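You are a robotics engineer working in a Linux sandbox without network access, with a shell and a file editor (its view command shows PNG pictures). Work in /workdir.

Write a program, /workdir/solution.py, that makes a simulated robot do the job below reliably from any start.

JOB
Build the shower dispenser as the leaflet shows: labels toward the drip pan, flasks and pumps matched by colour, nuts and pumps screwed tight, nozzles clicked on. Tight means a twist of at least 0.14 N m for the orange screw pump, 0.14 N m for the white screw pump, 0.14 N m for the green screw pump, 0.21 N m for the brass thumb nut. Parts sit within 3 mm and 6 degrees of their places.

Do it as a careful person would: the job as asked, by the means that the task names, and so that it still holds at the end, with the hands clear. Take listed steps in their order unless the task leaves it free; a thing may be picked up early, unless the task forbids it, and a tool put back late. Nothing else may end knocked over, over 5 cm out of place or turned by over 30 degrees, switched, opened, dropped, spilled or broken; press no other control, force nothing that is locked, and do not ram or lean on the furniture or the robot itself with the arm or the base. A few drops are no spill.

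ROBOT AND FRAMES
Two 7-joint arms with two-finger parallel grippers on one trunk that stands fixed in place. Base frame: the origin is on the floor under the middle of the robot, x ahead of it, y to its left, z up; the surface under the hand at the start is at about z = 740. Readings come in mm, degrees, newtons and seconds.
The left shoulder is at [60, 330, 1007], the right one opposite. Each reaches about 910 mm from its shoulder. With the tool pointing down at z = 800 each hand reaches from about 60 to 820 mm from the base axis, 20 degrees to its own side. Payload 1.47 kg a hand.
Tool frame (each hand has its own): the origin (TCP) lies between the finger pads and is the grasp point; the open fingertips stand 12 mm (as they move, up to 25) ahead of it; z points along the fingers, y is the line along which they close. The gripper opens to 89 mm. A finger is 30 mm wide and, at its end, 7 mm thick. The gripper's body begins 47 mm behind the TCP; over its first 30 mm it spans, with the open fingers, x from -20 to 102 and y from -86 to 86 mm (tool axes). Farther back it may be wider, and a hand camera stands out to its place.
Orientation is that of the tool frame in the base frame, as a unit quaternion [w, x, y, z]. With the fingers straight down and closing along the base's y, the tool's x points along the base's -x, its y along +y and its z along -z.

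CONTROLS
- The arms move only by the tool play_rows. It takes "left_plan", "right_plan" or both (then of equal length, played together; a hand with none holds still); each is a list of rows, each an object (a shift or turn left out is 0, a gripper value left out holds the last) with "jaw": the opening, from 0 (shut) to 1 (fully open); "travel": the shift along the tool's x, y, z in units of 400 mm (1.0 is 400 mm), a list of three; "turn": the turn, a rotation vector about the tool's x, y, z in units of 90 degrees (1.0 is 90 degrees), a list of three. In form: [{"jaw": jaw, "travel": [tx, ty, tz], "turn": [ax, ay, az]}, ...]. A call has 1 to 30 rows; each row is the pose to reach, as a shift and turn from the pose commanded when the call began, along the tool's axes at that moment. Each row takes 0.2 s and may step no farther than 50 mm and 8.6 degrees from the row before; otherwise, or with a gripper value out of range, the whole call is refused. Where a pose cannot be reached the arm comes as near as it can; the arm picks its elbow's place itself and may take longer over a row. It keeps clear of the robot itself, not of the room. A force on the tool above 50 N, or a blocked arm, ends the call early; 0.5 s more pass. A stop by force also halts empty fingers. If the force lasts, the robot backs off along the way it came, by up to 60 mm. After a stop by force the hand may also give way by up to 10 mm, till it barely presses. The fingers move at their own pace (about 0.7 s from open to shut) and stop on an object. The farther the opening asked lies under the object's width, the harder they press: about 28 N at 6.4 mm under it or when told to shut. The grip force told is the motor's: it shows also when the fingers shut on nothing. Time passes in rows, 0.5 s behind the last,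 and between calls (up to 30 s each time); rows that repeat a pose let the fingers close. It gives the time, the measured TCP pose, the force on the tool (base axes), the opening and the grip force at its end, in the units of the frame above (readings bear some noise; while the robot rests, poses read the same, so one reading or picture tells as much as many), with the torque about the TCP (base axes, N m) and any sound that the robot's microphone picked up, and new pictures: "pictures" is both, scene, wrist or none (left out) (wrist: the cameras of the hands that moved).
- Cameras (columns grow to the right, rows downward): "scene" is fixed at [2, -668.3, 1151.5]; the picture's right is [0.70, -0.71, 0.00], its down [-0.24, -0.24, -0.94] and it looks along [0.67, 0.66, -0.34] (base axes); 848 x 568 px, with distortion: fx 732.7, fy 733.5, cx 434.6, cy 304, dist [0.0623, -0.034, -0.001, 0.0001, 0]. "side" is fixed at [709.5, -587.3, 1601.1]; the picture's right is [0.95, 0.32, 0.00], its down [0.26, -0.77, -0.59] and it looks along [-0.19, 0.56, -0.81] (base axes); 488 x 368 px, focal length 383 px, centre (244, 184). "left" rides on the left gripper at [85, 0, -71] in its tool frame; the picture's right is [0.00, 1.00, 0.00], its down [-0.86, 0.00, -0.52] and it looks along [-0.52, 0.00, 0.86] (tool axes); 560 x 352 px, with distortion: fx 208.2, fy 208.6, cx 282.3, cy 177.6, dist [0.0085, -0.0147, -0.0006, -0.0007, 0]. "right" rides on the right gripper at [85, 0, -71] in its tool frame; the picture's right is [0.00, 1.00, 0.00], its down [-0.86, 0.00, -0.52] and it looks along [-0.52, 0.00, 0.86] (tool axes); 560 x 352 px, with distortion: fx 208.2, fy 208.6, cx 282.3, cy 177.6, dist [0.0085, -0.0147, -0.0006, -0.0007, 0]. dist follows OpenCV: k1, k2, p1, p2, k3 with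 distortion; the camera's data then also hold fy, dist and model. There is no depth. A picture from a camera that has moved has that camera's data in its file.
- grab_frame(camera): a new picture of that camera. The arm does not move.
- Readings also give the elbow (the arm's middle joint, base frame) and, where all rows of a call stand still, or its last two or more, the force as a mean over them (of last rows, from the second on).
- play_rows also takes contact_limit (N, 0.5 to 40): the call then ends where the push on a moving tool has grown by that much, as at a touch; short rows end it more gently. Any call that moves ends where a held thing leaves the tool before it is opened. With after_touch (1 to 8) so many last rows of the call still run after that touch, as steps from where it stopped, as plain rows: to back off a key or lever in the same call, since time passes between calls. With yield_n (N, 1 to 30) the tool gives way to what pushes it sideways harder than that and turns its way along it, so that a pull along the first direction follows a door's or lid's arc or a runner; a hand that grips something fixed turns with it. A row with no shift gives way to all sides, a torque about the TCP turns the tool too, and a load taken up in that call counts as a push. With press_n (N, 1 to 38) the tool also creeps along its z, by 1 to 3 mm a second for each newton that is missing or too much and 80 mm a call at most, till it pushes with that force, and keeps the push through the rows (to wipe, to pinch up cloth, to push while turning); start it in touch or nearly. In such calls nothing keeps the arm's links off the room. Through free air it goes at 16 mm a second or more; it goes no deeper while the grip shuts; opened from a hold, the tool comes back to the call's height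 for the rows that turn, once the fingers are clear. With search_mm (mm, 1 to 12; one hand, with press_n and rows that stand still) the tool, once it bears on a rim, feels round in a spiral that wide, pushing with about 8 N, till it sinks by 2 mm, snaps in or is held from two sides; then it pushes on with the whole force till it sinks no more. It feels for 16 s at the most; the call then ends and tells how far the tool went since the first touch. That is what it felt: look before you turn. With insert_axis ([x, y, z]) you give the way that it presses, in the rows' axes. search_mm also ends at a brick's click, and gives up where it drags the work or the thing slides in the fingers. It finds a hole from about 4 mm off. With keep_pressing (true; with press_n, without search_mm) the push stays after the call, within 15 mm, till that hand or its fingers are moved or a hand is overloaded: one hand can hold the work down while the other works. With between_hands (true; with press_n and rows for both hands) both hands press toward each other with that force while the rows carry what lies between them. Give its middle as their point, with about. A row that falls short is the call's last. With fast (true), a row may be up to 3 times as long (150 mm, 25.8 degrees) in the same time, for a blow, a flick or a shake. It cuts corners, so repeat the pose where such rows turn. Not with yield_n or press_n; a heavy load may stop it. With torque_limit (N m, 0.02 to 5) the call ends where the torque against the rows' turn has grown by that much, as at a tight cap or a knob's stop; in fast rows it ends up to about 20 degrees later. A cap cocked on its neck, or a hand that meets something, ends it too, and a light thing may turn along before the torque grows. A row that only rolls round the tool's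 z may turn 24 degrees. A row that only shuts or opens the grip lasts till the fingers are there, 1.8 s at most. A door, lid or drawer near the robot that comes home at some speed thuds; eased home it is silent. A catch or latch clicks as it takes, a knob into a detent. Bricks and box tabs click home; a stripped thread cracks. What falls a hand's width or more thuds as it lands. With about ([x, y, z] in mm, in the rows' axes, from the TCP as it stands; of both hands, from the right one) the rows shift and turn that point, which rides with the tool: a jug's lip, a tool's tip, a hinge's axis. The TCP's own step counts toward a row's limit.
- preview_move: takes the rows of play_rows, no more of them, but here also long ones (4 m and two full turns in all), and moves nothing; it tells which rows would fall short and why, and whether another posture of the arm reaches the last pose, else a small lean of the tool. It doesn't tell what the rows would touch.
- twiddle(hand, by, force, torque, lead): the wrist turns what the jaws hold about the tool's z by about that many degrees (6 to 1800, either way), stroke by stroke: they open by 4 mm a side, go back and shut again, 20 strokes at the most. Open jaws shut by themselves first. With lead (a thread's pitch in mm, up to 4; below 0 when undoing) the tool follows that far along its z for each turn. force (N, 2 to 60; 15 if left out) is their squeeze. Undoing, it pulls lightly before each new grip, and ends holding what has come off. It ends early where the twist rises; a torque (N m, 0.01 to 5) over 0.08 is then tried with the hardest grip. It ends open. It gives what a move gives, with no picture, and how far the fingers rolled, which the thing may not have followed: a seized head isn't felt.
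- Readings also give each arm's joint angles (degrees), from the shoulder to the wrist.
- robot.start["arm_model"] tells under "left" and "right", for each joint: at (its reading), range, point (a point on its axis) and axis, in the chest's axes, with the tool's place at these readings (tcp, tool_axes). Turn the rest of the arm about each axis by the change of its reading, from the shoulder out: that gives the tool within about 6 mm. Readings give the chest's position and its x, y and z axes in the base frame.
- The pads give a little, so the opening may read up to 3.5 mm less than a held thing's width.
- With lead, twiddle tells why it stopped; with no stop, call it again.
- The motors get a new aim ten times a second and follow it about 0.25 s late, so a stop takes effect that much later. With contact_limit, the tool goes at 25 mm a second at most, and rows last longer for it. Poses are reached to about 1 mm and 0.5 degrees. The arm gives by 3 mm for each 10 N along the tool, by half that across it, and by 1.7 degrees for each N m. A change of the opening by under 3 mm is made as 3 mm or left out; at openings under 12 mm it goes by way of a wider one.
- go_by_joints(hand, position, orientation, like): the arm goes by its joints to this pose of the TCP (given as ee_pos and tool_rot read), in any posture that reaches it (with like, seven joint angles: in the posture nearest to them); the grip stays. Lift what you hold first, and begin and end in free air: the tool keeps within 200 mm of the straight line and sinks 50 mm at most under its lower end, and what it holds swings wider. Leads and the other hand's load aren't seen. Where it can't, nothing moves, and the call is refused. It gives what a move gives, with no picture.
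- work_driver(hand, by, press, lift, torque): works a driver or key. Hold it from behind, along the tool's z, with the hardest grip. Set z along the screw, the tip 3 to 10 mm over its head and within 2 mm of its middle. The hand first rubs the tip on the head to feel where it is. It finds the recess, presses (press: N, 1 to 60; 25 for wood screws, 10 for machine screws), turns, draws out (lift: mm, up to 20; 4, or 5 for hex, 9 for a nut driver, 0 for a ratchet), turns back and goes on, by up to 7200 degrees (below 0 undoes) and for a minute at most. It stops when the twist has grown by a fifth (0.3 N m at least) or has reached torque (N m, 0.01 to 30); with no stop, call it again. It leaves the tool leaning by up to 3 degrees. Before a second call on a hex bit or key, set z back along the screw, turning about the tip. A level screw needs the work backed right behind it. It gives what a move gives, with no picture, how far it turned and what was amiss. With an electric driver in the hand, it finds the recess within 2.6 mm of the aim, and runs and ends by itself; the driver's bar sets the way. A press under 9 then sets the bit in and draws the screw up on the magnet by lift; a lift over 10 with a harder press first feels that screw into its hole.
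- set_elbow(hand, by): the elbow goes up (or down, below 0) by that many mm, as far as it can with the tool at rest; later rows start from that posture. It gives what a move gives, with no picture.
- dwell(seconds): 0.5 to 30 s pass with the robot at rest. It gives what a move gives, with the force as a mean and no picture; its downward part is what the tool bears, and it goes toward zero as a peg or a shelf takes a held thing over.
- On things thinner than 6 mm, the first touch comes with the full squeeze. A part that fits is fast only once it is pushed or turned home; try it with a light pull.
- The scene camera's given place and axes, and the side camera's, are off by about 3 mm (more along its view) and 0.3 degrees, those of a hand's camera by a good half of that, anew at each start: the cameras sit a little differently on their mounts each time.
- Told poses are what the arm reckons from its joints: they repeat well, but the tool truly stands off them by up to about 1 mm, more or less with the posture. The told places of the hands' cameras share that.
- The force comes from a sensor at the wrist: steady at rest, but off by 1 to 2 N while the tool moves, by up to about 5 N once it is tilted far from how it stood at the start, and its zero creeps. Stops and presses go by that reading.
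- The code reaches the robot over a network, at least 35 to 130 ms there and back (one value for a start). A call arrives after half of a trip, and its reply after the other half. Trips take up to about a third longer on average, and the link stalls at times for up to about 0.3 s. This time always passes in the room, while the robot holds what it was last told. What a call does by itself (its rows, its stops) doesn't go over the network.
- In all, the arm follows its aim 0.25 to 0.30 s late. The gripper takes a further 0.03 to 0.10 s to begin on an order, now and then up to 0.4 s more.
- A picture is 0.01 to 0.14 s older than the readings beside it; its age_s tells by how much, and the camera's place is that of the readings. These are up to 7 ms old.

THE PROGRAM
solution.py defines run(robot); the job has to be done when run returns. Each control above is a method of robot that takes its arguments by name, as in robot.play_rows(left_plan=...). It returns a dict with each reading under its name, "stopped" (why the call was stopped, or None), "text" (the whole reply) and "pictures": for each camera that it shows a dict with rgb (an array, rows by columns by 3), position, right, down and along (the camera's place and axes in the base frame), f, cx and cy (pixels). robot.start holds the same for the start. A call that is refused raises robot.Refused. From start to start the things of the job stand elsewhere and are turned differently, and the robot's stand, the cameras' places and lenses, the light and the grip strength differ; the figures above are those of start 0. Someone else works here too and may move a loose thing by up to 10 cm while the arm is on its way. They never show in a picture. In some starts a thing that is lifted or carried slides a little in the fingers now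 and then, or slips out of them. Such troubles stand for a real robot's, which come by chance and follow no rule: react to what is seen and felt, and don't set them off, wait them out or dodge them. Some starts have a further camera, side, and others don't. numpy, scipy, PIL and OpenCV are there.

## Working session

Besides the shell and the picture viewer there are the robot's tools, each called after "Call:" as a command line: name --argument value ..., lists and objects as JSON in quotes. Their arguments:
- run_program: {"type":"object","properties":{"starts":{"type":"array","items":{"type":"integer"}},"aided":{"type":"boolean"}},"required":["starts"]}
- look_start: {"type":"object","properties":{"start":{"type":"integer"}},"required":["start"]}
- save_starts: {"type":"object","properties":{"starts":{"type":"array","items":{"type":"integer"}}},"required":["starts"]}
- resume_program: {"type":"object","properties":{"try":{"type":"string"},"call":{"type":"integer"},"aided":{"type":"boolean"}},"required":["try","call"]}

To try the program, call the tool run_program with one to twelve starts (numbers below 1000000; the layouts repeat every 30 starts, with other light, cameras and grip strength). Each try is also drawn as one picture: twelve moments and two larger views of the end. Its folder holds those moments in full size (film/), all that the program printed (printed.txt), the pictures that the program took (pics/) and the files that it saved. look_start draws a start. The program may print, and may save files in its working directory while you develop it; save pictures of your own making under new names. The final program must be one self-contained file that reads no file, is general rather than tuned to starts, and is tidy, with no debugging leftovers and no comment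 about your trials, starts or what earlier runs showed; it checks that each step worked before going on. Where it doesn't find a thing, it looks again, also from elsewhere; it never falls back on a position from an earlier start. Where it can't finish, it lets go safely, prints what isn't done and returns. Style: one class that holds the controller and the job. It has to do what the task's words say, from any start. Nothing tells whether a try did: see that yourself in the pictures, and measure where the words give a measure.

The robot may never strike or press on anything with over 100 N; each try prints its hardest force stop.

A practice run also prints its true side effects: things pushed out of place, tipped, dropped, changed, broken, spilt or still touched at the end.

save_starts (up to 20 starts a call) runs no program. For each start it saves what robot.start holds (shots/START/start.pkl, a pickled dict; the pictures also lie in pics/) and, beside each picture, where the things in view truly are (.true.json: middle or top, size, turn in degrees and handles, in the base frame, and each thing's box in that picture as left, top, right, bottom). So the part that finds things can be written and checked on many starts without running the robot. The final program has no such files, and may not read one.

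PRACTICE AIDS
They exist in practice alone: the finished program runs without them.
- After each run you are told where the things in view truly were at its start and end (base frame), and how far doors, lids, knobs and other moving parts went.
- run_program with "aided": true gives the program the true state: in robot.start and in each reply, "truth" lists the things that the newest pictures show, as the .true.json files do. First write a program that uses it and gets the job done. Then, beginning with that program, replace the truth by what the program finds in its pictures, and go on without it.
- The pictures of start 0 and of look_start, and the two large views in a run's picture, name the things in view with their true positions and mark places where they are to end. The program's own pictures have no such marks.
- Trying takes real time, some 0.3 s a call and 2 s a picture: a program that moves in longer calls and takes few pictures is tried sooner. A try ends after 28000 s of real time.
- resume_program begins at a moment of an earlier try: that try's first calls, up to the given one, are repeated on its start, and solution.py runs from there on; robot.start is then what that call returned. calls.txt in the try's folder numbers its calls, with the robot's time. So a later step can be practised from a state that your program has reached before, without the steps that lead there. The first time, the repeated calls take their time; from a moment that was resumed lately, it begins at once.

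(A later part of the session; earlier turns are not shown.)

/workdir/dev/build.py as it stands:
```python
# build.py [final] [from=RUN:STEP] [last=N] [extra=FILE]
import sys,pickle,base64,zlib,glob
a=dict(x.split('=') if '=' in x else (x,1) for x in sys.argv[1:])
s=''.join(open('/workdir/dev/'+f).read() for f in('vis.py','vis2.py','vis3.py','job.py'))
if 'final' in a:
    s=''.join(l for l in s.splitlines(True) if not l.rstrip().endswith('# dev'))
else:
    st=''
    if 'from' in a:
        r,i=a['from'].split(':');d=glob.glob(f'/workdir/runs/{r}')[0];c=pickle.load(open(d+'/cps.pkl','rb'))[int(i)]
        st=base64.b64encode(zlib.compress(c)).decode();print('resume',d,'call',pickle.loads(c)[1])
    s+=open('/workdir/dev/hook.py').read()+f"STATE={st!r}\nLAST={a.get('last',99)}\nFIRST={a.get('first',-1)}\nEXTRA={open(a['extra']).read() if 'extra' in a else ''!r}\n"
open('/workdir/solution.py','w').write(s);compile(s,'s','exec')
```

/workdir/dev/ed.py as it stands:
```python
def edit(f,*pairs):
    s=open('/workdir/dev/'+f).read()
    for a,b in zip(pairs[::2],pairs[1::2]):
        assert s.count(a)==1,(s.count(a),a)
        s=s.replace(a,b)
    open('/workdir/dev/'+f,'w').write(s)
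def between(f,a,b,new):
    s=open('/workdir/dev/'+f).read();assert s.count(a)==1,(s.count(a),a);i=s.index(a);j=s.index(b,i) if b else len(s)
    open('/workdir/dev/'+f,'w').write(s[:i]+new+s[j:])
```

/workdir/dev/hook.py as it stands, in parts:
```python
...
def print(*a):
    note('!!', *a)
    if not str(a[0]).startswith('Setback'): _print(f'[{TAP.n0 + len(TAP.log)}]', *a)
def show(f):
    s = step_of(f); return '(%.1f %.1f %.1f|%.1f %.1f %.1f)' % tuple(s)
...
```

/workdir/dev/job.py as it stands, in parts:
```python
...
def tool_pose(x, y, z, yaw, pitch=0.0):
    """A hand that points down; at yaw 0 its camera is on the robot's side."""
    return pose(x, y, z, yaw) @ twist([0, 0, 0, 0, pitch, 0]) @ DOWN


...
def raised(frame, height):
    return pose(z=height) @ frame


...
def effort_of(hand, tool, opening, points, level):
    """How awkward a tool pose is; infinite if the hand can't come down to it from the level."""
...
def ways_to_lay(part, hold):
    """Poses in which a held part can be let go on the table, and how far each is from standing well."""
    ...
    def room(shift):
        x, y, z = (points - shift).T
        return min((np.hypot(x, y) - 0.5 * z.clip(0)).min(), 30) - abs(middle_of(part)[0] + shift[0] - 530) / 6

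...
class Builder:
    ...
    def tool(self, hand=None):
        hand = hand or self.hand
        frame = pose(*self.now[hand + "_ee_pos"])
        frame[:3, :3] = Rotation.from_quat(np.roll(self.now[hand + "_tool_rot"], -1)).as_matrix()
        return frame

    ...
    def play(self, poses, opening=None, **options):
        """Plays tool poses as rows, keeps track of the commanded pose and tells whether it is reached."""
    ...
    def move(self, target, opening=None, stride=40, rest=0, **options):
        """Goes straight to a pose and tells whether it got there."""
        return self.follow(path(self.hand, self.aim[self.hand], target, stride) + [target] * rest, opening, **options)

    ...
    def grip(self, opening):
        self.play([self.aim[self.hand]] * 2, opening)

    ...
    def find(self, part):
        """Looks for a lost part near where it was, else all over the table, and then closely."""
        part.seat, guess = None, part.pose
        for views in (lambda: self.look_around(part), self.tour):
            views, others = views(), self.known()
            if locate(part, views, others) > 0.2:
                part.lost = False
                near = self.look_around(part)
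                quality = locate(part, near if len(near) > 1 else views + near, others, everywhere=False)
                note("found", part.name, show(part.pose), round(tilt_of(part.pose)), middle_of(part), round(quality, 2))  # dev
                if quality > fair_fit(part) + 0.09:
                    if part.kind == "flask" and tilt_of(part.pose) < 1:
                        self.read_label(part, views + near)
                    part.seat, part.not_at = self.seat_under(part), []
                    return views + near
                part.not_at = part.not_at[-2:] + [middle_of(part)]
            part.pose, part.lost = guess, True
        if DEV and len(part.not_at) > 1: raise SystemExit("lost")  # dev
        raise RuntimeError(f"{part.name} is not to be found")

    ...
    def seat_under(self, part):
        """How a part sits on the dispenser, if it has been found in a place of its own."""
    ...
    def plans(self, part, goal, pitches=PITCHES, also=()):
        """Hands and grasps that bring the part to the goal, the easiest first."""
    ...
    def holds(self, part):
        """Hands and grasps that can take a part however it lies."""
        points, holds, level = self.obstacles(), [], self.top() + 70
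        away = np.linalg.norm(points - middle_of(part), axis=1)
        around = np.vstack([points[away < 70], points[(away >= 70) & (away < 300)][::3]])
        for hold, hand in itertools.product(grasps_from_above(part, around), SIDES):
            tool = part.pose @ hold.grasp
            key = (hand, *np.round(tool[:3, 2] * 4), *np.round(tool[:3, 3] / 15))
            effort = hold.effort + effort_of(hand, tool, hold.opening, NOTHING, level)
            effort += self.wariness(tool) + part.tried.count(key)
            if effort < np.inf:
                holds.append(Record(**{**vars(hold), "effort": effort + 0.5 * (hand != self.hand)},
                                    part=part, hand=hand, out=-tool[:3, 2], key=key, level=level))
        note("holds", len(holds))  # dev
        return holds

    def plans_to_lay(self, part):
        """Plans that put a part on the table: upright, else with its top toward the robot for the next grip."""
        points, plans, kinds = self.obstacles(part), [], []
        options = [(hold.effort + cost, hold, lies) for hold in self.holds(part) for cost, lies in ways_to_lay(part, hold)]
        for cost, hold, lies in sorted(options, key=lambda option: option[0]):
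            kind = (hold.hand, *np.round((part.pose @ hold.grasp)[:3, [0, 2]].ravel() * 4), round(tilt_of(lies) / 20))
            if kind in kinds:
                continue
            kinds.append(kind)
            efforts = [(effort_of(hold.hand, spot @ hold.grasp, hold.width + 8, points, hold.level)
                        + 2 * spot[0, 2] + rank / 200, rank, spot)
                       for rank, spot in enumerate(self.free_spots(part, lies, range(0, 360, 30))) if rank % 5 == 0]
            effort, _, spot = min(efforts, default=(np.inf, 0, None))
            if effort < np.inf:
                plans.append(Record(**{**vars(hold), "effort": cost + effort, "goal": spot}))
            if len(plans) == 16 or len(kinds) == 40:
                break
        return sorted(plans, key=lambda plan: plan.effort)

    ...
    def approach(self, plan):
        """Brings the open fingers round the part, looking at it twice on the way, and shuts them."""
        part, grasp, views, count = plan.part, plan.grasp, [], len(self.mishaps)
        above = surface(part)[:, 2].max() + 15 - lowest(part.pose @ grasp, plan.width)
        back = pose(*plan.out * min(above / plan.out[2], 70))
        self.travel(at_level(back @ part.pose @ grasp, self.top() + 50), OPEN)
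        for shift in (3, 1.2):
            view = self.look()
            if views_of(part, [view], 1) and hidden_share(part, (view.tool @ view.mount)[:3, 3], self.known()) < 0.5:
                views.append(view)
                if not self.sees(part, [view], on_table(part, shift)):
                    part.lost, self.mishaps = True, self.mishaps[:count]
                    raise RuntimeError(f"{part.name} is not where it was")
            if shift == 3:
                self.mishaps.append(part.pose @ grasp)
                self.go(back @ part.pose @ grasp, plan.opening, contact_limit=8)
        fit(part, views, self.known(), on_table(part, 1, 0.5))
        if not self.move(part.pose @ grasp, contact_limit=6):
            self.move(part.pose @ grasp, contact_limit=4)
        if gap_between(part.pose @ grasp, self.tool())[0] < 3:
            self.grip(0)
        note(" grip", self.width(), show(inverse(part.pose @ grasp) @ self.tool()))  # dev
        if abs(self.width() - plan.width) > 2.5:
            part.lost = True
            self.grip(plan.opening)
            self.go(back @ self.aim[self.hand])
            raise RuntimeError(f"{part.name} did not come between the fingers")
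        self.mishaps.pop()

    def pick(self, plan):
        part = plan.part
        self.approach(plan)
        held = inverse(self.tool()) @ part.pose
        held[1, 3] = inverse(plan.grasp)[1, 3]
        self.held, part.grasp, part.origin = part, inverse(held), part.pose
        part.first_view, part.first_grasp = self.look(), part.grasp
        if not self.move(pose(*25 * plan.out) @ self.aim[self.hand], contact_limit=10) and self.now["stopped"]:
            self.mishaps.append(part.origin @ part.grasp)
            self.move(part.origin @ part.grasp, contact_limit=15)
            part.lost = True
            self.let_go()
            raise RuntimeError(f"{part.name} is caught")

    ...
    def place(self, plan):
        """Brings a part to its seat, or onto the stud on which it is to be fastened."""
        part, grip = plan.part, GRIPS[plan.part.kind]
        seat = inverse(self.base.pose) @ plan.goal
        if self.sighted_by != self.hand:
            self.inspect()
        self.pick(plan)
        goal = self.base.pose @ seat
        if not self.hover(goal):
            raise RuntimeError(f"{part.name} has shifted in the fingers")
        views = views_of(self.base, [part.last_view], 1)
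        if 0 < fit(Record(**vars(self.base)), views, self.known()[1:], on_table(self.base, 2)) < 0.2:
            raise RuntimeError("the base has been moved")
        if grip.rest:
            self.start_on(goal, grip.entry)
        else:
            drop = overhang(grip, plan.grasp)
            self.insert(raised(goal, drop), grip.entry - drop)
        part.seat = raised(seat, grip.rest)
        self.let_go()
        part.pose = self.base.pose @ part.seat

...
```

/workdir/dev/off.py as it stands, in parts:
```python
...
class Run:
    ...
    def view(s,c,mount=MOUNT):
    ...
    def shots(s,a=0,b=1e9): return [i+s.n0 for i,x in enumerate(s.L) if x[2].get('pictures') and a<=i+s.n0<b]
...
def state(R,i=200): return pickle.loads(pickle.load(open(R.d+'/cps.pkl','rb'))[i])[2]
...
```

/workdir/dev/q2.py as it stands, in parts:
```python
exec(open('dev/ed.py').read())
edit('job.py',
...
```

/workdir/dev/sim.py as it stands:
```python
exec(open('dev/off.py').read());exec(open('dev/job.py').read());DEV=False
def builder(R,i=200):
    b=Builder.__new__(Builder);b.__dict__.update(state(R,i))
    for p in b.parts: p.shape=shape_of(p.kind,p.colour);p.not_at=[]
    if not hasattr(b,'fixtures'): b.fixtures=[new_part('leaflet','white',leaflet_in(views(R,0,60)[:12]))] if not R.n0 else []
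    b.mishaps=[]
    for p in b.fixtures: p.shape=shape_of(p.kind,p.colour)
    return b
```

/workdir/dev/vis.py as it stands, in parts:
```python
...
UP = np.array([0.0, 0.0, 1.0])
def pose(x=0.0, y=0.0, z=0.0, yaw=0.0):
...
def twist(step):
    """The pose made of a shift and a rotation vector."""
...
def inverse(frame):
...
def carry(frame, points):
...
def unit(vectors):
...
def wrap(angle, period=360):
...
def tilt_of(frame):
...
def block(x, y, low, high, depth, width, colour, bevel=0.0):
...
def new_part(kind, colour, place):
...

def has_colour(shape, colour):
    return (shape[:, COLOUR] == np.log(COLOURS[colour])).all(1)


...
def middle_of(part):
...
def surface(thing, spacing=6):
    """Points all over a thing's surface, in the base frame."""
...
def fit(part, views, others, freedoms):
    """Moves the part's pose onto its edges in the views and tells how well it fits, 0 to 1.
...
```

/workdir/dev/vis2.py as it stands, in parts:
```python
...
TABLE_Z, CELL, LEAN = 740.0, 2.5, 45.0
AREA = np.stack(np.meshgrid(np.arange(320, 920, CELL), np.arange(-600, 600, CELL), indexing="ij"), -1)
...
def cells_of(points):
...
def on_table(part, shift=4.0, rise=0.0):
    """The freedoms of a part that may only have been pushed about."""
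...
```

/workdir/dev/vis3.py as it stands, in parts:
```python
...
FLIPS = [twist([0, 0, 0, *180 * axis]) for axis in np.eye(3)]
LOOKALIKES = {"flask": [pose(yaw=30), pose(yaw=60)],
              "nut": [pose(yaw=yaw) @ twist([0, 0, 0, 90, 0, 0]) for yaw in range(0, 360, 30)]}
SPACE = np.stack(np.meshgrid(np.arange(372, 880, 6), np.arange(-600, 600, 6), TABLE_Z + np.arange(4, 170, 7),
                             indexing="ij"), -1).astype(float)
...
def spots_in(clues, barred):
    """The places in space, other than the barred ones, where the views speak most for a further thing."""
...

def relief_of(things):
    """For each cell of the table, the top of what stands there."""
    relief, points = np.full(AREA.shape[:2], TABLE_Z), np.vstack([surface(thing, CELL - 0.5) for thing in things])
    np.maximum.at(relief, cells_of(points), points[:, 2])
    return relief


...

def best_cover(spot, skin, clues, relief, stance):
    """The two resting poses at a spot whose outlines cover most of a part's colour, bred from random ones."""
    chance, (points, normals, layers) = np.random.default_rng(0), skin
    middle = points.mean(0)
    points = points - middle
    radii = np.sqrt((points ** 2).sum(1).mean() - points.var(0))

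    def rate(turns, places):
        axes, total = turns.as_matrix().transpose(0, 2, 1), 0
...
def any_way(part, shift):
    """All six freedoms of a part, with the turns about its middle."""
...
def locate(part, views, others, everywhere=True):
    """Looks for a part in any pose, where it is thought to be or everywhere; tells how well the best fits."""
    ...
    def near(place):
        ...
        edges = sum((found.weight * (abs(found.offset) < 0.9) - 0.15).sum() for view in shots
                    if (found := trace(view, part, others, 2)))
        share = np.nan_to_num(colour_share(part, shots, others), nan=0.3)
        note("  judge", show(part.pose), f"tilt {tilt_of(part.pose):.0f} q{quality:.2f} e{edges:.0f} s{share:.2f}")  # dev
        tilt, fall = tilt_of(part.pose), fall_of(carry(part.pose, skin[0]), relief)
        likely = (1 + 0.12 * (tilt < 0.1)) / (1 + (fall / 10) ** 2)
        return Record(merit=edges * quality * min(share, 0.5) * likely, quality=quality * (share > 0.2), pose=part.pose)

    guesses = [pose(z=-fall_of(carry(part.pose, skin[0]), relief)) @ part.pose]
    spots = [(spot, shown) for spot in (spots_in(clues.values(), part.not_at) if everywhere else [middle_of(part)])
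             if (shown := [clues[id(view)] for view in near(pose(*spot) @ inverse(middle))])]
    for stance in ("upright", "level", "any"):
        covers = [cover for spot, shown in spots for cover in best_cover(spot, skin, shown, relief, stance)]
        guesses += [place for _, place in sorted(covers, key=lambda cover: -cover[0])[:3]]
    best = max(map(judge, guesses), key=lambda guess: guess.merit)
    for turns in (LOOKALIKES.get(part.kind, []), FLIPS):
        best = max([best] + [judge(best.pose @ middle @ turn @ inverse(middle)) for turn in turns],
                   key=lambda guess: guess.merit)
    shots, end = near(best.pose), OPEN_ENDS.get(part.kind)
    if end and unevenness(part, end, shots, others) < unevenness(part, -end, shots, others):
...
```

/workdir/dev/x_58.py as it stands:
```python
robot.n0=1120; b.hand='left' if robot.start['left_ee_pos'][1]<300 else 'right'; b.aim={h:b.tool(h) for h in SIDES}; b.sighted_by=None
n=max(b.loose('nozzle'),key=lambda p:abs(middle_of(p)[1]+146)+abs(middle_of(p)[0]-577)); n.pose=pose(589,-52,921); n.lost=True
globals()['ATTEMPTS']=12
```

```bash
cd /workdir && cp dev/vis3.py bak4/vis3_b.py && cat > dev/tfind.py <<'E'
# regression: replay the first-stage locate of each successful find.  tfind.py RUN...
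exec(open('dev/sim.py').read())
import re
note=lambda *a:None
for n in sys.argv[1:]:
    R=Run(n);lines=open(R.d+'/notes.txt').read().split('\n');last=None;st=state(R)
    for l in lines:
        m=re.match(r'\[(\d+)\]\s+spot',l)
        if m: last=int(m[1])
        m=re.match(r'\[(\d+)\] found (.*?) \((.*?)\) (\d+) \[(.*?)\] ([\d.]+)',l)
        if not m or float(m[6])<.5 or last is None: continue
        F=[f for f in R.F if f[0]==last]
        if not F: continue
        mid=np.array(m[5].split(),float);calls={v[0] for f in F for v in f[6]};S=R.shots(0,last)
        S=S[-4:] if min(calls)>=S[-4:][0] else S[-12:]
        V=[R.view(c) for c in S]
        for v in V: v.mount=st['mounts'][v.hand]
        f=F[0];p=new_part(f[1],f[2],f[3]);O=[new_part(*o) for o in f[7]]
        t=time.time();q=locate(p,V,O);d=np.linalg.norm(middle_of(p)-mid)
        print(n,last,m[2][4:],f'tilt {m[4]}/{tilt_of(p.pose):.0f} d{d:.1f} q{q:.2f}/{m[6]} {time.time()-t:.0f}s','BAD'*int(d>8),flush=True);last=None
E
(OMP_NUM_THREADS=1 python3 dev/tfind.py 031_start51 031_start52 031_start54 > v/f0a.txt 2>&1 &  OMP_NUM_THREADS=1 python3 dev/tfind.py 033_start55 033_start56 033_start57 033_start58 035_start58 > v/f0b.txt 2>&1; wait); cat v/f0a.txt v/f0b.txt | awk '{print}' | grep -c . ; grep -h "BAD\|Error" v/f0a.txt v/f0b.txt
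```

```text
77
033_start57 890 nozzle tilt 91/87 d15.5 q0.17/0.91 4s BAD
```

```bash
cd /workdir && cat > dev/q.py <<'E'
exec(open('dev/ed.py').read())
between('vis3.py','def relief_of(things):','def best_cover','''def voxels_of(points):
    return *cells_of(points), ((points[..., 2] - TABLE_Z) // 5).astype(int).clip(0, 39)


def relief_of(things):
    """For each cell of the space over the table, the level of the top that lies next under it."""
    tops = np.zeros((*AREA.shape[:2], 40), np.float32)
    points = np.vstack([surface(thing, CELL - 0.5) for thing in things])
    np.maximum.at(tops, voxels_of(points), points[:, 2])
    tops[..., :-1] *= tops[..., 1:] == 0
    return np.maximum.accumulate(tops, 2).clip(TABLE_Z)


def fall_of(points, relief):
    """How far sets of points would fall, or have to rise out of the table."""
    heights = points[..., 2]
    return (heights - relief[voxels_of(points + 6 * UP)]).min(-1).clip(0) + (heights.min(-1) - TABLE_Z).clip(None, 0)


''')
edit('vis3.py','''    guesses = [pose(z=-fall_of(carry(part.pose, skin[0]), relief)) @ part.pose]
    spots = [(spot, shown) for spot in (spots_in(clues.values(), part.not_at) if everywhere else [middle_of(part)])
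             if (shown := [clues[id(view)] for view in near(pose(*spot) @ inverse(middle))])]
''','''    part.pose = pose(z=-fall_of(carry(part.pose, skin[0]), relief)) @ part.pose
    guesses, spots = [part.pose], [middle_of(part)] + (spots_in(clues.values(), part.not_at) if everywhere else [])
    spots = [(spot, shown) for spot in spots
             if (shown := [clues[id(view)] for view in near(pose(*spot) @ inverse(middle))])]
''')
E
python3 dev/q.py
(OMP_NUM_THREADS=1 python3 dev/tfind.py 031_start51 031_start52 031_start54 > v/f1a.txt 2>&1 &  OMP_NUM_THREADS=1 python3 dev/tfind.py 033_start55 033_start56 033_start57 033_start58 035_start58 > v/f1b.txt 2>&1; wait); cat v/f1a.txt v/f1b.txt | grep -c . ; grep -h "BAD\|Error" v/f1a.txt v/f1b.txt; paste <(cat v/f0a.txt v/f0b.txt | cut -c5-70) <(cat v/f1a.txt v/f1b.txt | grep -o "tilt.*") | awk '{a=$0; n=split(a,x,"tilt "); split(x[2],u," "); split(x[3],w," "); if (u[1]!=w[1] || u[3]!=w[3]) print a}' | cut -c1-120
```

```text
77
033_start57 890 nozzle tilt 91/87 d15.5 q0.17/0.91 5s BAD
start51 190 pan tilt 0/0 d0.4 q0.80/0.59 19s 	tilt 0/0 d0.4 q0.79/0.59 20s 
start51 496 white flask tilt 0/0 d0.2 q0.59/0.6 11s 	tilt 0/0 d0.2 q0.58/0.6 10s 
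start51 785 green flask tilt 0/0 d2.0 q0.75/0.63 17s 	tilt 0/0 d2.0 q0.74/0.63 17s 
start51 1502 white pump tilt 91/90 d0.3 q0.59/0.55 9s 	tilt 91/90 d0.3 q0.60/0.55 9s 
start52 59 pan tilt 0/0 d0.6 q0.73/0.67 16s 	tilt 0/0 d0.5 q0.72/0.67 16s 
start52 530 nut tilt 0/0 d0.9 q0.74/0.65 7s 	tilt 0/0 d0.9 q0.75/0.65 9s 
start54 95 pan tilt 0/0 d0.6 q0.73/0.65 24s 	tilt 0/0 d0.5 q0.72/0.65 27s 
start55 263 sleeve tilt 0/0 d0.4 q0.95/0.89 6s 	tilt 0/0 d0.4 q0.96/0.89 6s 
start55 604 nut tilt 0/0 d1.5 q0.65/0.74 9s 	tilt 0/0 d1.0 q0.62/0.74 11s 
start55 1048 nozzle tilt 89/22 d0.4 q0.67/0.85 7s 	tilt 89/90 d0.5 q0.70/0.85 7s 
start56 412 nut tilt 112/73 d1.1 q0.54/0.82 10s 	tilt 112/111 d0.6 q0.85/0.82 11s 
start56 521 nut tilt 87/87 d0.5 q0.91/0.79 5s 	tilt 87/87 d0.6 q0.90/0.79 6s 
start58 264 sleeve tilt 0/0 d0.0 q0.94/0.87 7s 	tilt 0/0 d0.0 q0.95/0.87 7s 
start58 549 nut tilt 89/85 d0.5 q0.72/0.63 8s 	tilt 89/84 d0.3 q0.72/0.63 9s 
start58 605 nut tilt 0/0 d1.4 q0.72/0.68 5s 	tilt 0/0 d1.4 q0.73/0.68 7s 
start58 1045 nozzle tilt 0/0 d0.8 q0.79/0.85 13s 	tilt 0/0 d0.8 q0.80/0.85 13s 
start58 1135 nozzle tilt 60/6 d7.7 q0.59/0.64 9s 	tilt 60/176 d3.8 q0.62/0.64 11s 
```

```bash
cd /workdir && cat > dev/q.py <<'E'
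exec(open('dev/ed.py').read())
edit('job.py','''                    part.seat, part.not_at = self.seat_under(part), []
''','''                    part.seat = self.seat_under(part)
''','''                part.not_at = part.not_at[-2:] + [middle_of(part)]
''','''                part.not_at.append(middle_of(part))
''','''            part.lost = True
            raise RuntimeError(f"{part.name} is out of reach")
        part.lost = True
''','''            part.lost = True
            part.not_at.append(middle_of(part))
            raise RuntimeError(f"{part.name} is out of reach")
        part.lost = True
''','''        self.held, part.grasp, part.origin = part, inverse(held), part.pose
''','''        self.held, part.grasp, part.origin, part.not_at = part, inverse(held), part.pose, []
''','self.tool())[0] < 3:','self.tool())[0] < 4:','len(part.not_at) > 1: raise','len(part.not_at) > 5: raise')
edit('vis3.py','spots_in(clues.values(), part.not_at)','spots_in(clues.values(), part.not_at[-3:])')
E
python3 dev/q.py; python3 dev/build.py from=033_start58:14 extra=dev/x_58.py
```

```text
resume /workdir/runs/033_start58 call 1108
```

Call:
resume_program --try "033_start58" --call 1120

```text
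start 58: the program ran to its end; ended at 4084 s after 512 calls; force stops 0; side effects: none; picture: runs/036_start58/film.png
truly, at the start (base frame, mm): dispenser base middle [569.0, -38.0, 809.0], turned -80.0 degrees; square shampoo flask middle [581.0, 432.0, 803.0], turned -98.0 degrees; square conditioner flask middle [603.0, 153.0, 803.0], turned -99.0 degrees; square body wash flask middle [681.0, 244.0, 803.0], turned -80.0 degrees; yoke plate middle [715.0, 0.0, 759.0], turned -90.0 degrees; post sleeve middle [467.0, 198.0, 793.0], turned -109.0 degrees; post sleeve middle [588.0, 304.0, 793.0], turned -76.0 degrees; blue drip pan middle [462.0, 333.0, 750.0], turned -74.0 degrees; drip grid middle [438.0, -13.0, 755.0], turned -98.0 degrees; orange screw pump middle [670.0, -300.0, 803.0], turned -90.0 degrees; black nozzle middle [562.0, -249.0, 749.0], turned -104.0 degrees; white screw pump middle [670.0, -360.0, 803.0], turned -90.0 degrees; black nozzle middle [462.0, -326.0, 749.0], turned -86.0 degrees; green screw pump middle [670.0, -240.0, 803.0], turned -90.0 degrees; black nozzle middle [472.0, -370.0, 749.0], turned -80.0 degrees; brass thumb nut middle [412.0, -192.0, 750.0], turned -60.0 degrees
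truly, at the end (base frame, mm): dispenser base middle [567.0, -39.0, 809.0], turned -81.0 degrees; square shampoo flask middle [585.0, 33.0, 815.0], turned -81.0 degrees; square conditioner flask middle [597.0, -35.0, 815.0], turned -81.0 degrees; square body wash flask middle [607.0, -102.0, 815.0], turned -81.0 degrees; yoke plate middle [596.0, -34.0, 861.0], turned -81.0 degrees; post sleeve middle [616.0, -155.0, 805.0], turned 81.0 degrees; post sleeve middle [576.0, 86.0, 805.0], turned -22.0 degrees; blue drip pan middle [535.0, -45.0, 762.0], turned -81.0 degrees; drip grid middle [536.0, -46.0, 771.0], turned -80.0 degrees; orange screw pump middle [585.0, 33.0, 848.0], turned 52.0 degrees; black nozzle middle [593.0, -104.0, 900.0], turned -81.0 degrees; white screw pump middle [597.0, -35.0, 848.0], turned -51.0 degrees; black nozzle middle [582.0, -37.0, 900.0], turned -82.0 degrees; green screw pump middle [607.0, -102.0, 848.0], turned -136.0 degrees; black nozzle middle [571.0, 31.0, 900.0], turned -81.0 degrees; brass thumb nut middle [577.0, 86.0, 874.0], turned -45.0 degrees
[1632] all done
```

```bash
cd /workdir; grep -v "judge\|spot\|slide\| see " runs/036_start58/notes.txt | cut -c1-150 | head -90
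```

```text
[1120] == step 14 nozzle black t=2803.6 cpu=0
[1157] found the nozzle (571.2 -98.2 777.8|-78.2 44.1 67.7) 83 [569.29 -89.48 778.9 ] 0.4
[1205] found the nozzle (577.9 -85.4 781.4|124.2 21.3 -95.6) 103 [570.13 -89.39 779.37] 0.45
[1205] holds 19
[1209] plan ('left', np.float64(1.0), np.float64(1.0), np.float64(-4.0), np.float64(37.0), np.float64(-6.0), np.float64(53.0)) 15.7
[1209] lay (468.0 226.8 744.3|29.4 5.7 -139.7) 23 tilts 20 60
[1211] !! Setback: the nozzle is not where it was.
[1241] found the nozzle (575.4 -88.5 782.7|122.4 9.2 -113.8) 94 [566.67 -90.55 782.1 ] 0.39
[1289] found the nozzle (577.7 -86.1 780.8|121.4 20.1 -95.9) 101 [569.95 -90.31 779.12] 0.47
[1289] holds 13
[1293] plan ('left', np.float64(1.0), np.float64(1.0), np.float64(-4.0), np.float64(37.0), np.float64(-7.0), np.float64(53.0)) 15.8
[1293] lay (467.8 226.6 743.9|26.8 4.8 -138.4) 21 tilts 20 60
[1295] !! Setback: the nozzle is not where it was.
[1328] found the nozzle (576.8 -88.5 782.9|141.9 8.3 -110.1) 104 [568.15 -88.98 780.62] 0.41
[1382] found the nozzle (562.2 -89.4 774.5|-2.7 60.0 6.7) 60 [569.9  -88.54 779.04] 0.63
[1382] holds 37
[1386] plan ('left', np.float64(1.0), np.float64(0.0), np.float64(-4.0), np.float64(37.0), np.float64(-6.0), np.float64(53.0)) 24.7
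[1386] lay (472.8 220.5 750.6|-110.5 30.8 111.1) 90 tilts 20 10
[1392]  grip 22.7 (0.1 0.3 0.4|0.1 0.2 -0.1)
[1394]  convey [146 146 182 184 184 184 184 184]
[1435] found the nozzle (474.0 220.8 752.1|-110.8 42.6 117.0) 90 [466.28 225.39 752.1 ] 0.79
[1435] !! Setback: the nozzle does not stand yet.
[1435] holds 415
[1436] plan ('left', np.float64(3.0), np.float64(-2.0), np.float64(-2.0), np.float64(30.0), np.float64(16.0), np.float64(51.0)) 10.2
[1436] lay (465.0 225.0 740.0|-0.0 0.0 71.6) 0 tilts 60 30
[1440] short (394.6 268.4 801.6|139.0 -37.8 80.3) (394.5 268.3 816.4|138.9 -37.9 80.2) [15.2, 42.7, -29.2, 170.9, -41.8, -94.8, -4.4] left hand out of
[1441] !! Setback: the left hand did not get where it should.
[1441] holds 414
[1441] unfold [15.2, 42.7, -29.2, 171.0, -41.8, -94.8, -4.4]
[1445] unfolded [-11.7, -25.0, 0.0, 119.2, 0.1, 85.8, -151.8] 
[1446] plan ('left', np.float64(1.0), np.float64(-1.0), np.float64(-4.0), np.float64(30.0), np.float64(15.0), np.float64(51.0)) 12.9
[1446] lay (469.5 200.0 745.5|43.7 -4.4 -163.0) 30 tilts 20 40
[1452]  grip 22.4 (-0.5 -0.2 0.5|-0.1 -0.2 0.1)
[1454]  convey [28 32 34 34]
[1495] found the nozzle (473.2 196.1 740.0|-0.0 -0.0 -170.6) 0 [473.23 196.09 749.  ] 0.74
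[1496] plan ('left', 0, 0) 4.1
[1509]  grip 22.7 (-0.4 0.4 0.3|0.2 0.0 -0.3)
[1511]  convey [ 30  47 117 148 175 188 188 188]
[1518]  lower [-0.4  0.2 11.  -0.1 -0.1  0.1] [0.8, -0.2, 0.3]
[1522]  lower [ 0.5 -0.3  7.9  0.  -0.1 -0.4] [0.2, -0.3, 6.7]
[1525]  push 6.4
[1531] heard snap [595.5 -35.8 932.6]
[1531]  press 30 0.5 True [0.9, -0.3, 0.9] True
[1538] == step 15 nozzle black t=3835.1 cpu=290
[1538] holds 19
[1539] plan ('left', np.float64(2.0), np.float64(1.0), np.float64(-3.0), np.float64(38.0), np.float64(-10.0), np.float64(53.0)) 12.8
[1539] lay (495.0 225.0 740.0|0.0 -0.0 0.0) 0 tilts 30 30
[1545]  grip 22.7 (-0.1 0.5 -0.1|0.1 0.2 0.2)
[1547]  convey [138 149 186 187 187 187 187]
[1589] found the nozzle (495.6 224.9 740.0|0.0 0.0 5.2) 0 [495.59 224.92 749.  ] 0.77
[1589] !! Setback: the nozzle had to be moved first.
[1590] plan ('left', -8, 0) 4.4
[1598]  grip 22.7 (-0.1 0.2 0.2|-0.1 -0.3 -0.2)
[1600]  convey [ 30  71 146 175 188 188 188]
[1606]  lower [ 0.3 -0.4 11.3  0.1 -0.1  0.1] [0.8, -0.5, 0.0]
[1610]  lower [ 0.6 -0.4  8.3 -0.1 -0.3  0. ] [-0.1, -0.2, 6.5]
[1613]  push 5.7
[1620] heard snap [ 609.3 -100.1  933.2]
[1620]  press 30 1.5 True [2.7, -0.9, 0.0] True
[1632] !! all done
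```

```bash
cd /workdir && cat > dev/q.py <<'E'
exec(open('dev/ed.py').read())
edit('vis3.py','''LOOKALIKES = {"flask": [pose(yaw=30), pose(yaw=60)],
''','''LOOKALIKES = {"flask": [pose(yaw=30), pose(yaw=60)],
              "nozzle": [twist([0, 0, 0, *turn * unit(np.array([-30, 0, 5]))]) for turn in range(30, 360, 30)],
''')
E
python3 dev/q.py; cat > dev/q.py <<'E'
exec(open('dev/sim.py').read())
note=lambda *a:None
R=Run('036_start58');st=state(R)
for c in (1157,1205,1241,1289,1328,1382):
    F=[f for f in R.F if f[0]==c];f=F[0];V=[R.view(k) for k in R.shots(0,c)[-4:]]
    for v in V: v.mount=st['mounts'][v.hand]
    p=new_part(f[1],f[2],f[3]);O=[new_part(*o) for o in f[7]];q=locate(p,V,O,False);print(c,show(p.pose),round(tilt_of(p.pose)),round(q,2),flush=True)
E
OMP_NUM_THREADS=1 python3 dev/q.py
```

```text
1157 (562.6 -89.7 775.0|-4.4 59.5 7.1) 60 0.53
1205 (562.5 -89.4 774.7|-3.3 58.0 7.3) 58 0.54
1241 (560.1 -91.2 774.9|-6.8 60.3 9.1) 61 0.5
1289 (562.6 -90.6 773.0|-7.2 59.1 9.9) 59 0.56
1328 (560.4 -90.2 775.0|-3.1 59.6 6.9) 60 0.45
1382 (562.2 -89.4 774.5|-2.7 60.0 6.7) 60 0.63
```

```bash
cd /workdir && cat > dev/q.py <<'E'
exec(open('dev/off.py').read())
for d in sorted(glob.glob('runs/03[1-6]_*')+glob.glob('runs/02[1-9]_*')):
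    try: R=Run(d[5:])
    except Exception as e: continue
    for i,(n,k,r) in enumerate(R.L):
        s=r.get('stopped') or ''
        if s and 'changed by as much' not in s and 'torque asked' not in s and 'left the tool' not in s and n!='twiddle':
            h='left' if 'left_plan' in k else 'right'
            print(d[5:],i+R.n0,{a:b for a,b in k.items() if 'plan' not in a},r[h+'_ee_pos'],r.get('heard'),s[:170])
E
OMP_NUM_THREADS=1 python3 dev/q.py
```

```text
031_start51 1896 {'contact_limit': 30} [590.1, -30.5, 934.9] snap stopped in row 17 (right hand): the force on the tool passed its limit at 50 N (the readings are from after the stop); the commanded pose is now the measured one
033_start55 1154 {'contact_limit': 30} [608.0, -2.1, 933.1] snap stopped in row 18 (left hand): the force on the tool passed its limit at 50 N (the readings are from after the stop); the commanded pose is now the measured one
```

```bash
cd /workdir && python3 dev/build.py final && wc solution.py && awk 'length>120{print FNR": "length}' solution.py | tr '\n' ' '; python3 -m pyflakes solution.py 2>&1 | head; grep -n "note(\|DEV\|show(\|traceback" solution.py; python3 - <<'E'
import ast,re,collections
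s=open('/workdir/solution.py').read();t=ast.parse(s)
names=collections.Counter(re.findall(r'[A-Za-z_]\w*',s))
for n in ast.walk(t):
    if isinstance(n,ast.FunctionDef):
        if names[n.name]<2: print('unused def',n.name)
        stores={x.id for x in ast.walk(n) if isinstance(x,ast.Name) and isinstance(x.ctx,ast.Store)}|{a.arg for a in n.args.args}
        loads={x.id for x in ast.walk(n) if isinstance(x,ast.Name) and isinstance(x.ctx,ast.Load)}
        if stores-loads-{'_','self'}: print(n.name,stores-loads-{'_','self'})
for n in t.body:
    if isinstance(n,ast.Assign):
        for x in ast.walk(n.targets[0]):
            if isinstance(x,ast.Name) and names[x.id]<2: print('unused',x.id)
E
```

```text
 1902 12171 99349 solution.py
633: 122 714: 121 841: 126 1048: 123 1290: 129 1431: 121 1453: 125 1463: 133 1488: 128 1509: 123 1531: 127 1534: 132 1683: 122 
python3.13: No module named pyflakes
unused def run
unused def __init__
```

```bash
cd /workdir && awk 'length>120{print FNR": "$0}' solution.py
```

```text
633:                     found.append((sharpness, np.std((shade - ndimage.gaussian_filter1d(shade, 5, mode="nearest"))[rows])))
714:     shape = np.array(block(0, 0, 0, 19.5, 42, 170, "blue")) if part.kind == "pan" else part.shape[part.shape[:, 6] > 0.5]
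841:             quality = fit(part, shots, others, on_table(part, shift, shift) if tilt_of(place) < 0.1 else any_way(part, shift))
1048:     pitches = {round(np.clip(wrap(upright + turn), -limit, limit)) for turn in (0, 90, 180, 270) for limit in (40, 50, 60)}
1290:             tool = pose(*middle[:2], 0, yaw + 11 * self.rounds) @ tool_pose(85 - slope * (height + 71 - middle[2]), 0, height, 0)
1431:         return [part for part in self.parts if part.kind == kind and colour in (None, part.colour) and part.seat is None]
1453:             pick, place = ({yaw: effort_of(hand, frame @ grasp, grip.width + room, points, max(foot + grasp[2, 3], top + 50))
1463:                                         opening=grip.width + 12, out=UP, key=(hand, pitch, here), goal=goal @ pose(yaw=there - here),
1488:             spots += [(merit[index], pose(*places[index], yaw) @ lies) for index in np.argsort(-merit)[:90] if room[index] > 10]
1509:         options = [(hold.effort + cost, hold, lies) for hold in self.holds(part) for cost, lies in ways_to_lay(part, hold)]
1531:                 effort, yaw = min((effort_of(hold.hand, goal @ pose(yaw=yaw) @ hold.grasp, hold.width + 8, points, level), yaw)
1534:                     plans.append(Record(**{**vars(hold), "effort": hold.effort + effort + lean / 20, "goal": goal @ pose(yaw=yaw)}))
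1683:         if self.move(raised(tool, entry + 3), rest=1, contact_limit=force + 2) and self.play(slowly, contact_limit=force):
```

```bash
cd /workdir && cat > dev/q.py <<'E'
exec(open('dev/ed.py').read())
edit('vis2.py','''                    found.append((sharpness, np.std((shade - ndimage.gaussian_filter1d(shade, 5, mode="nearest"))[rows])))
''','''                    shade -= ndimage.gaussian_filter1d(shade, 5, mode="nearest")
                    found.append((sharpness, np.std(shade[rows])))
''')
edit('vis3.py','''    shape = np.array(block(0, 0, 0, 19.5, 42, 170, "blue")) if part.kind == "pan" else part.shape[part.shape[:, 6] > 0.5]
''','''    shape = np.array(block(0, 0, 0, 19.5, 42, 170, "blue")) if part.kind == "pan" else part.shape
    shape = shape[shape[:, 6] > 0.5]
''','''            quality = fit(part, shots, others, on_table(part, shift, shift) if tilt_of(place) < 0.1 else any_way(part, shift))
''','''            freedoms = on_table(part, shift, shift) if tilt_of(place) < 0.1 else any_way(part, shift)
            quality = fit(part, shots, others, freedoms)
''')
edit('vis.py','''def has_colour(shape, colour):''','''def varied(record, **changes):
    return Record(**{**vars(record), **changes})


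def has_colour(shape, colour):''')
edit('job.py','''    pitches = {round(np.clip(wrap(upright + turn), -limit, limit)) for turn in (0, 90, 180, 270) for limit in (40, 50, 60)}
''','''    pitches = {round(np.clip(wrap(upright + turn), -limit, limit))
               for turn in (0, 90, 180, 270) for limit in (40, 50, 60)}
''','''            tool = pose(*middle[:2], 0, yaw + 11 * self.rounds) @ tool_pose(85 - slope * (height + 71 - middle[2]), 0, height, 0)
''','''            back = slope * (height + 71 - middle[2]) - 85
            tool = pose(*middle[:2], 0, yaw + 11 * self.rounds) @ tool_pose(-back, 0, height, 0)
''','''        return [part for part in self.parts if part.kind == kind and colour in (None, part.colour) and part.seat is None]
''','''        return [part for part in self.parts
                if part.kind == kind and colour in (None, part.colour) and part.seat is None]
''','''            pick, place = ({yaw: effort_of(hand, frame @ grasp, grip.width + room, points, max(foot + grasp[2, 3], top + 50))
''','''            level = max(foot + grasps[grip.yaws[0]][2, 3], top + 50)
            pick, place = ({yaw: effort_of(hand, frame @ grasp, grip.width + room, points, level)
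''','''                                        opening=grip.width + 12, out=UP, key=(hand, pitch, here), goal=goal @ pose(yaw=there - here),
                                        level=max(foot + grasps[here][2, 3], top + 50)))
''','''                                        opening=grip.width + 12, out=UP, key=(hand, pitch, here), level=level,
                                        goal=goal @ pose(yaw=there - here)))
''','''            spots += [(merit[index], pose(*places[index], yaw) @ lies) for index in np.argsort(-merit)[:90] if room[index] > 10]
''','''            spots += [(merit[index], pose(*places[index], yaw) @ lies)
                      for index in np.argsort(-merit)[:90] if room[index] > 10]
''','''        options = [(hold.effort + cost, hold, lies) for hold in self.holds(part) for cost, lies in ways_to_lay(part, hold)]
''','''        options = [(hold.effort + cost, hold, lies)
                   for hold in self.holds(part) for cost, lies in ways_to_lay(part, hold)]
''','''                effort, yaw = min((effort_of(hold.hand, goal @ pose(yaw=yaw) @ hold.grasp, hold.width + 8, points, level), yaw)
                                  for yaw in range(0, 360, 20))
                if effort < np.inf:
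                    plans.append(Record(**{**vars(hold), "effort": hold.effort + effort + lean / 20, "goal": goal @ pose(yaw=yaw)}))
''','''                goals = [goal @ pose(yaw=yaw) for yaw in range(0, 360, 20)]
                efforts = [effort_of(hold.hand, end @ hold.grasp, hold.width + 8, points, level) for end in goals]
                if (effort := hold.effort + min(efforts) + lean / 20) < np.inf:
                    plans.append(varied(hold, effort=effort, goal=goals[np.argmin(efforts)]))
''','''        if self.move(raised(tool, entry + 3), rest=1, contact_limit=force + 2) and self.play(slowly, contact_limit=force):
            self.move(raised(tool, -3), stride=20, contact_limit=7)
''','''        if (self.move(raised(tool, entry + 3), rest=1, contact_limit=force + 2)
                and self.play(slowly, contact_limit=force)):
            self.move(raised(tool, -3), stride=20, contact_limit=7)
''','''                holds.append(Record(**{**vars(hold), "effort": effort + 0.5 * (hand != self.hand)},
                                    part=part, hand=hand, out=-tool[:3, 2], key=key, level=level))
''','''                holds.append(varied(hold, effort=effort + 0.5 * (hand != self.hand), part=part, hand=hand,
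                                    out=-tool[:3, 2], key=key, level=level))
''','plans.append(Record(**{**vars(hold), "effort": cost + effort, "goal": spot}))','plans.append(varied(hold, effort=cost + effort, goal=spot))',
'fit(Record(**vars(self.base)), views','fit(varied(self.base), views')
E
python3 dev/q.py; python3 dev/build.py final; awk 'length>120{print FNR": "$0}' solution.py; python3 dev/build.py; mkdir -p bak5; cp dev/vis*.py dev/job.py bak5/
```

```text
(no output)
```

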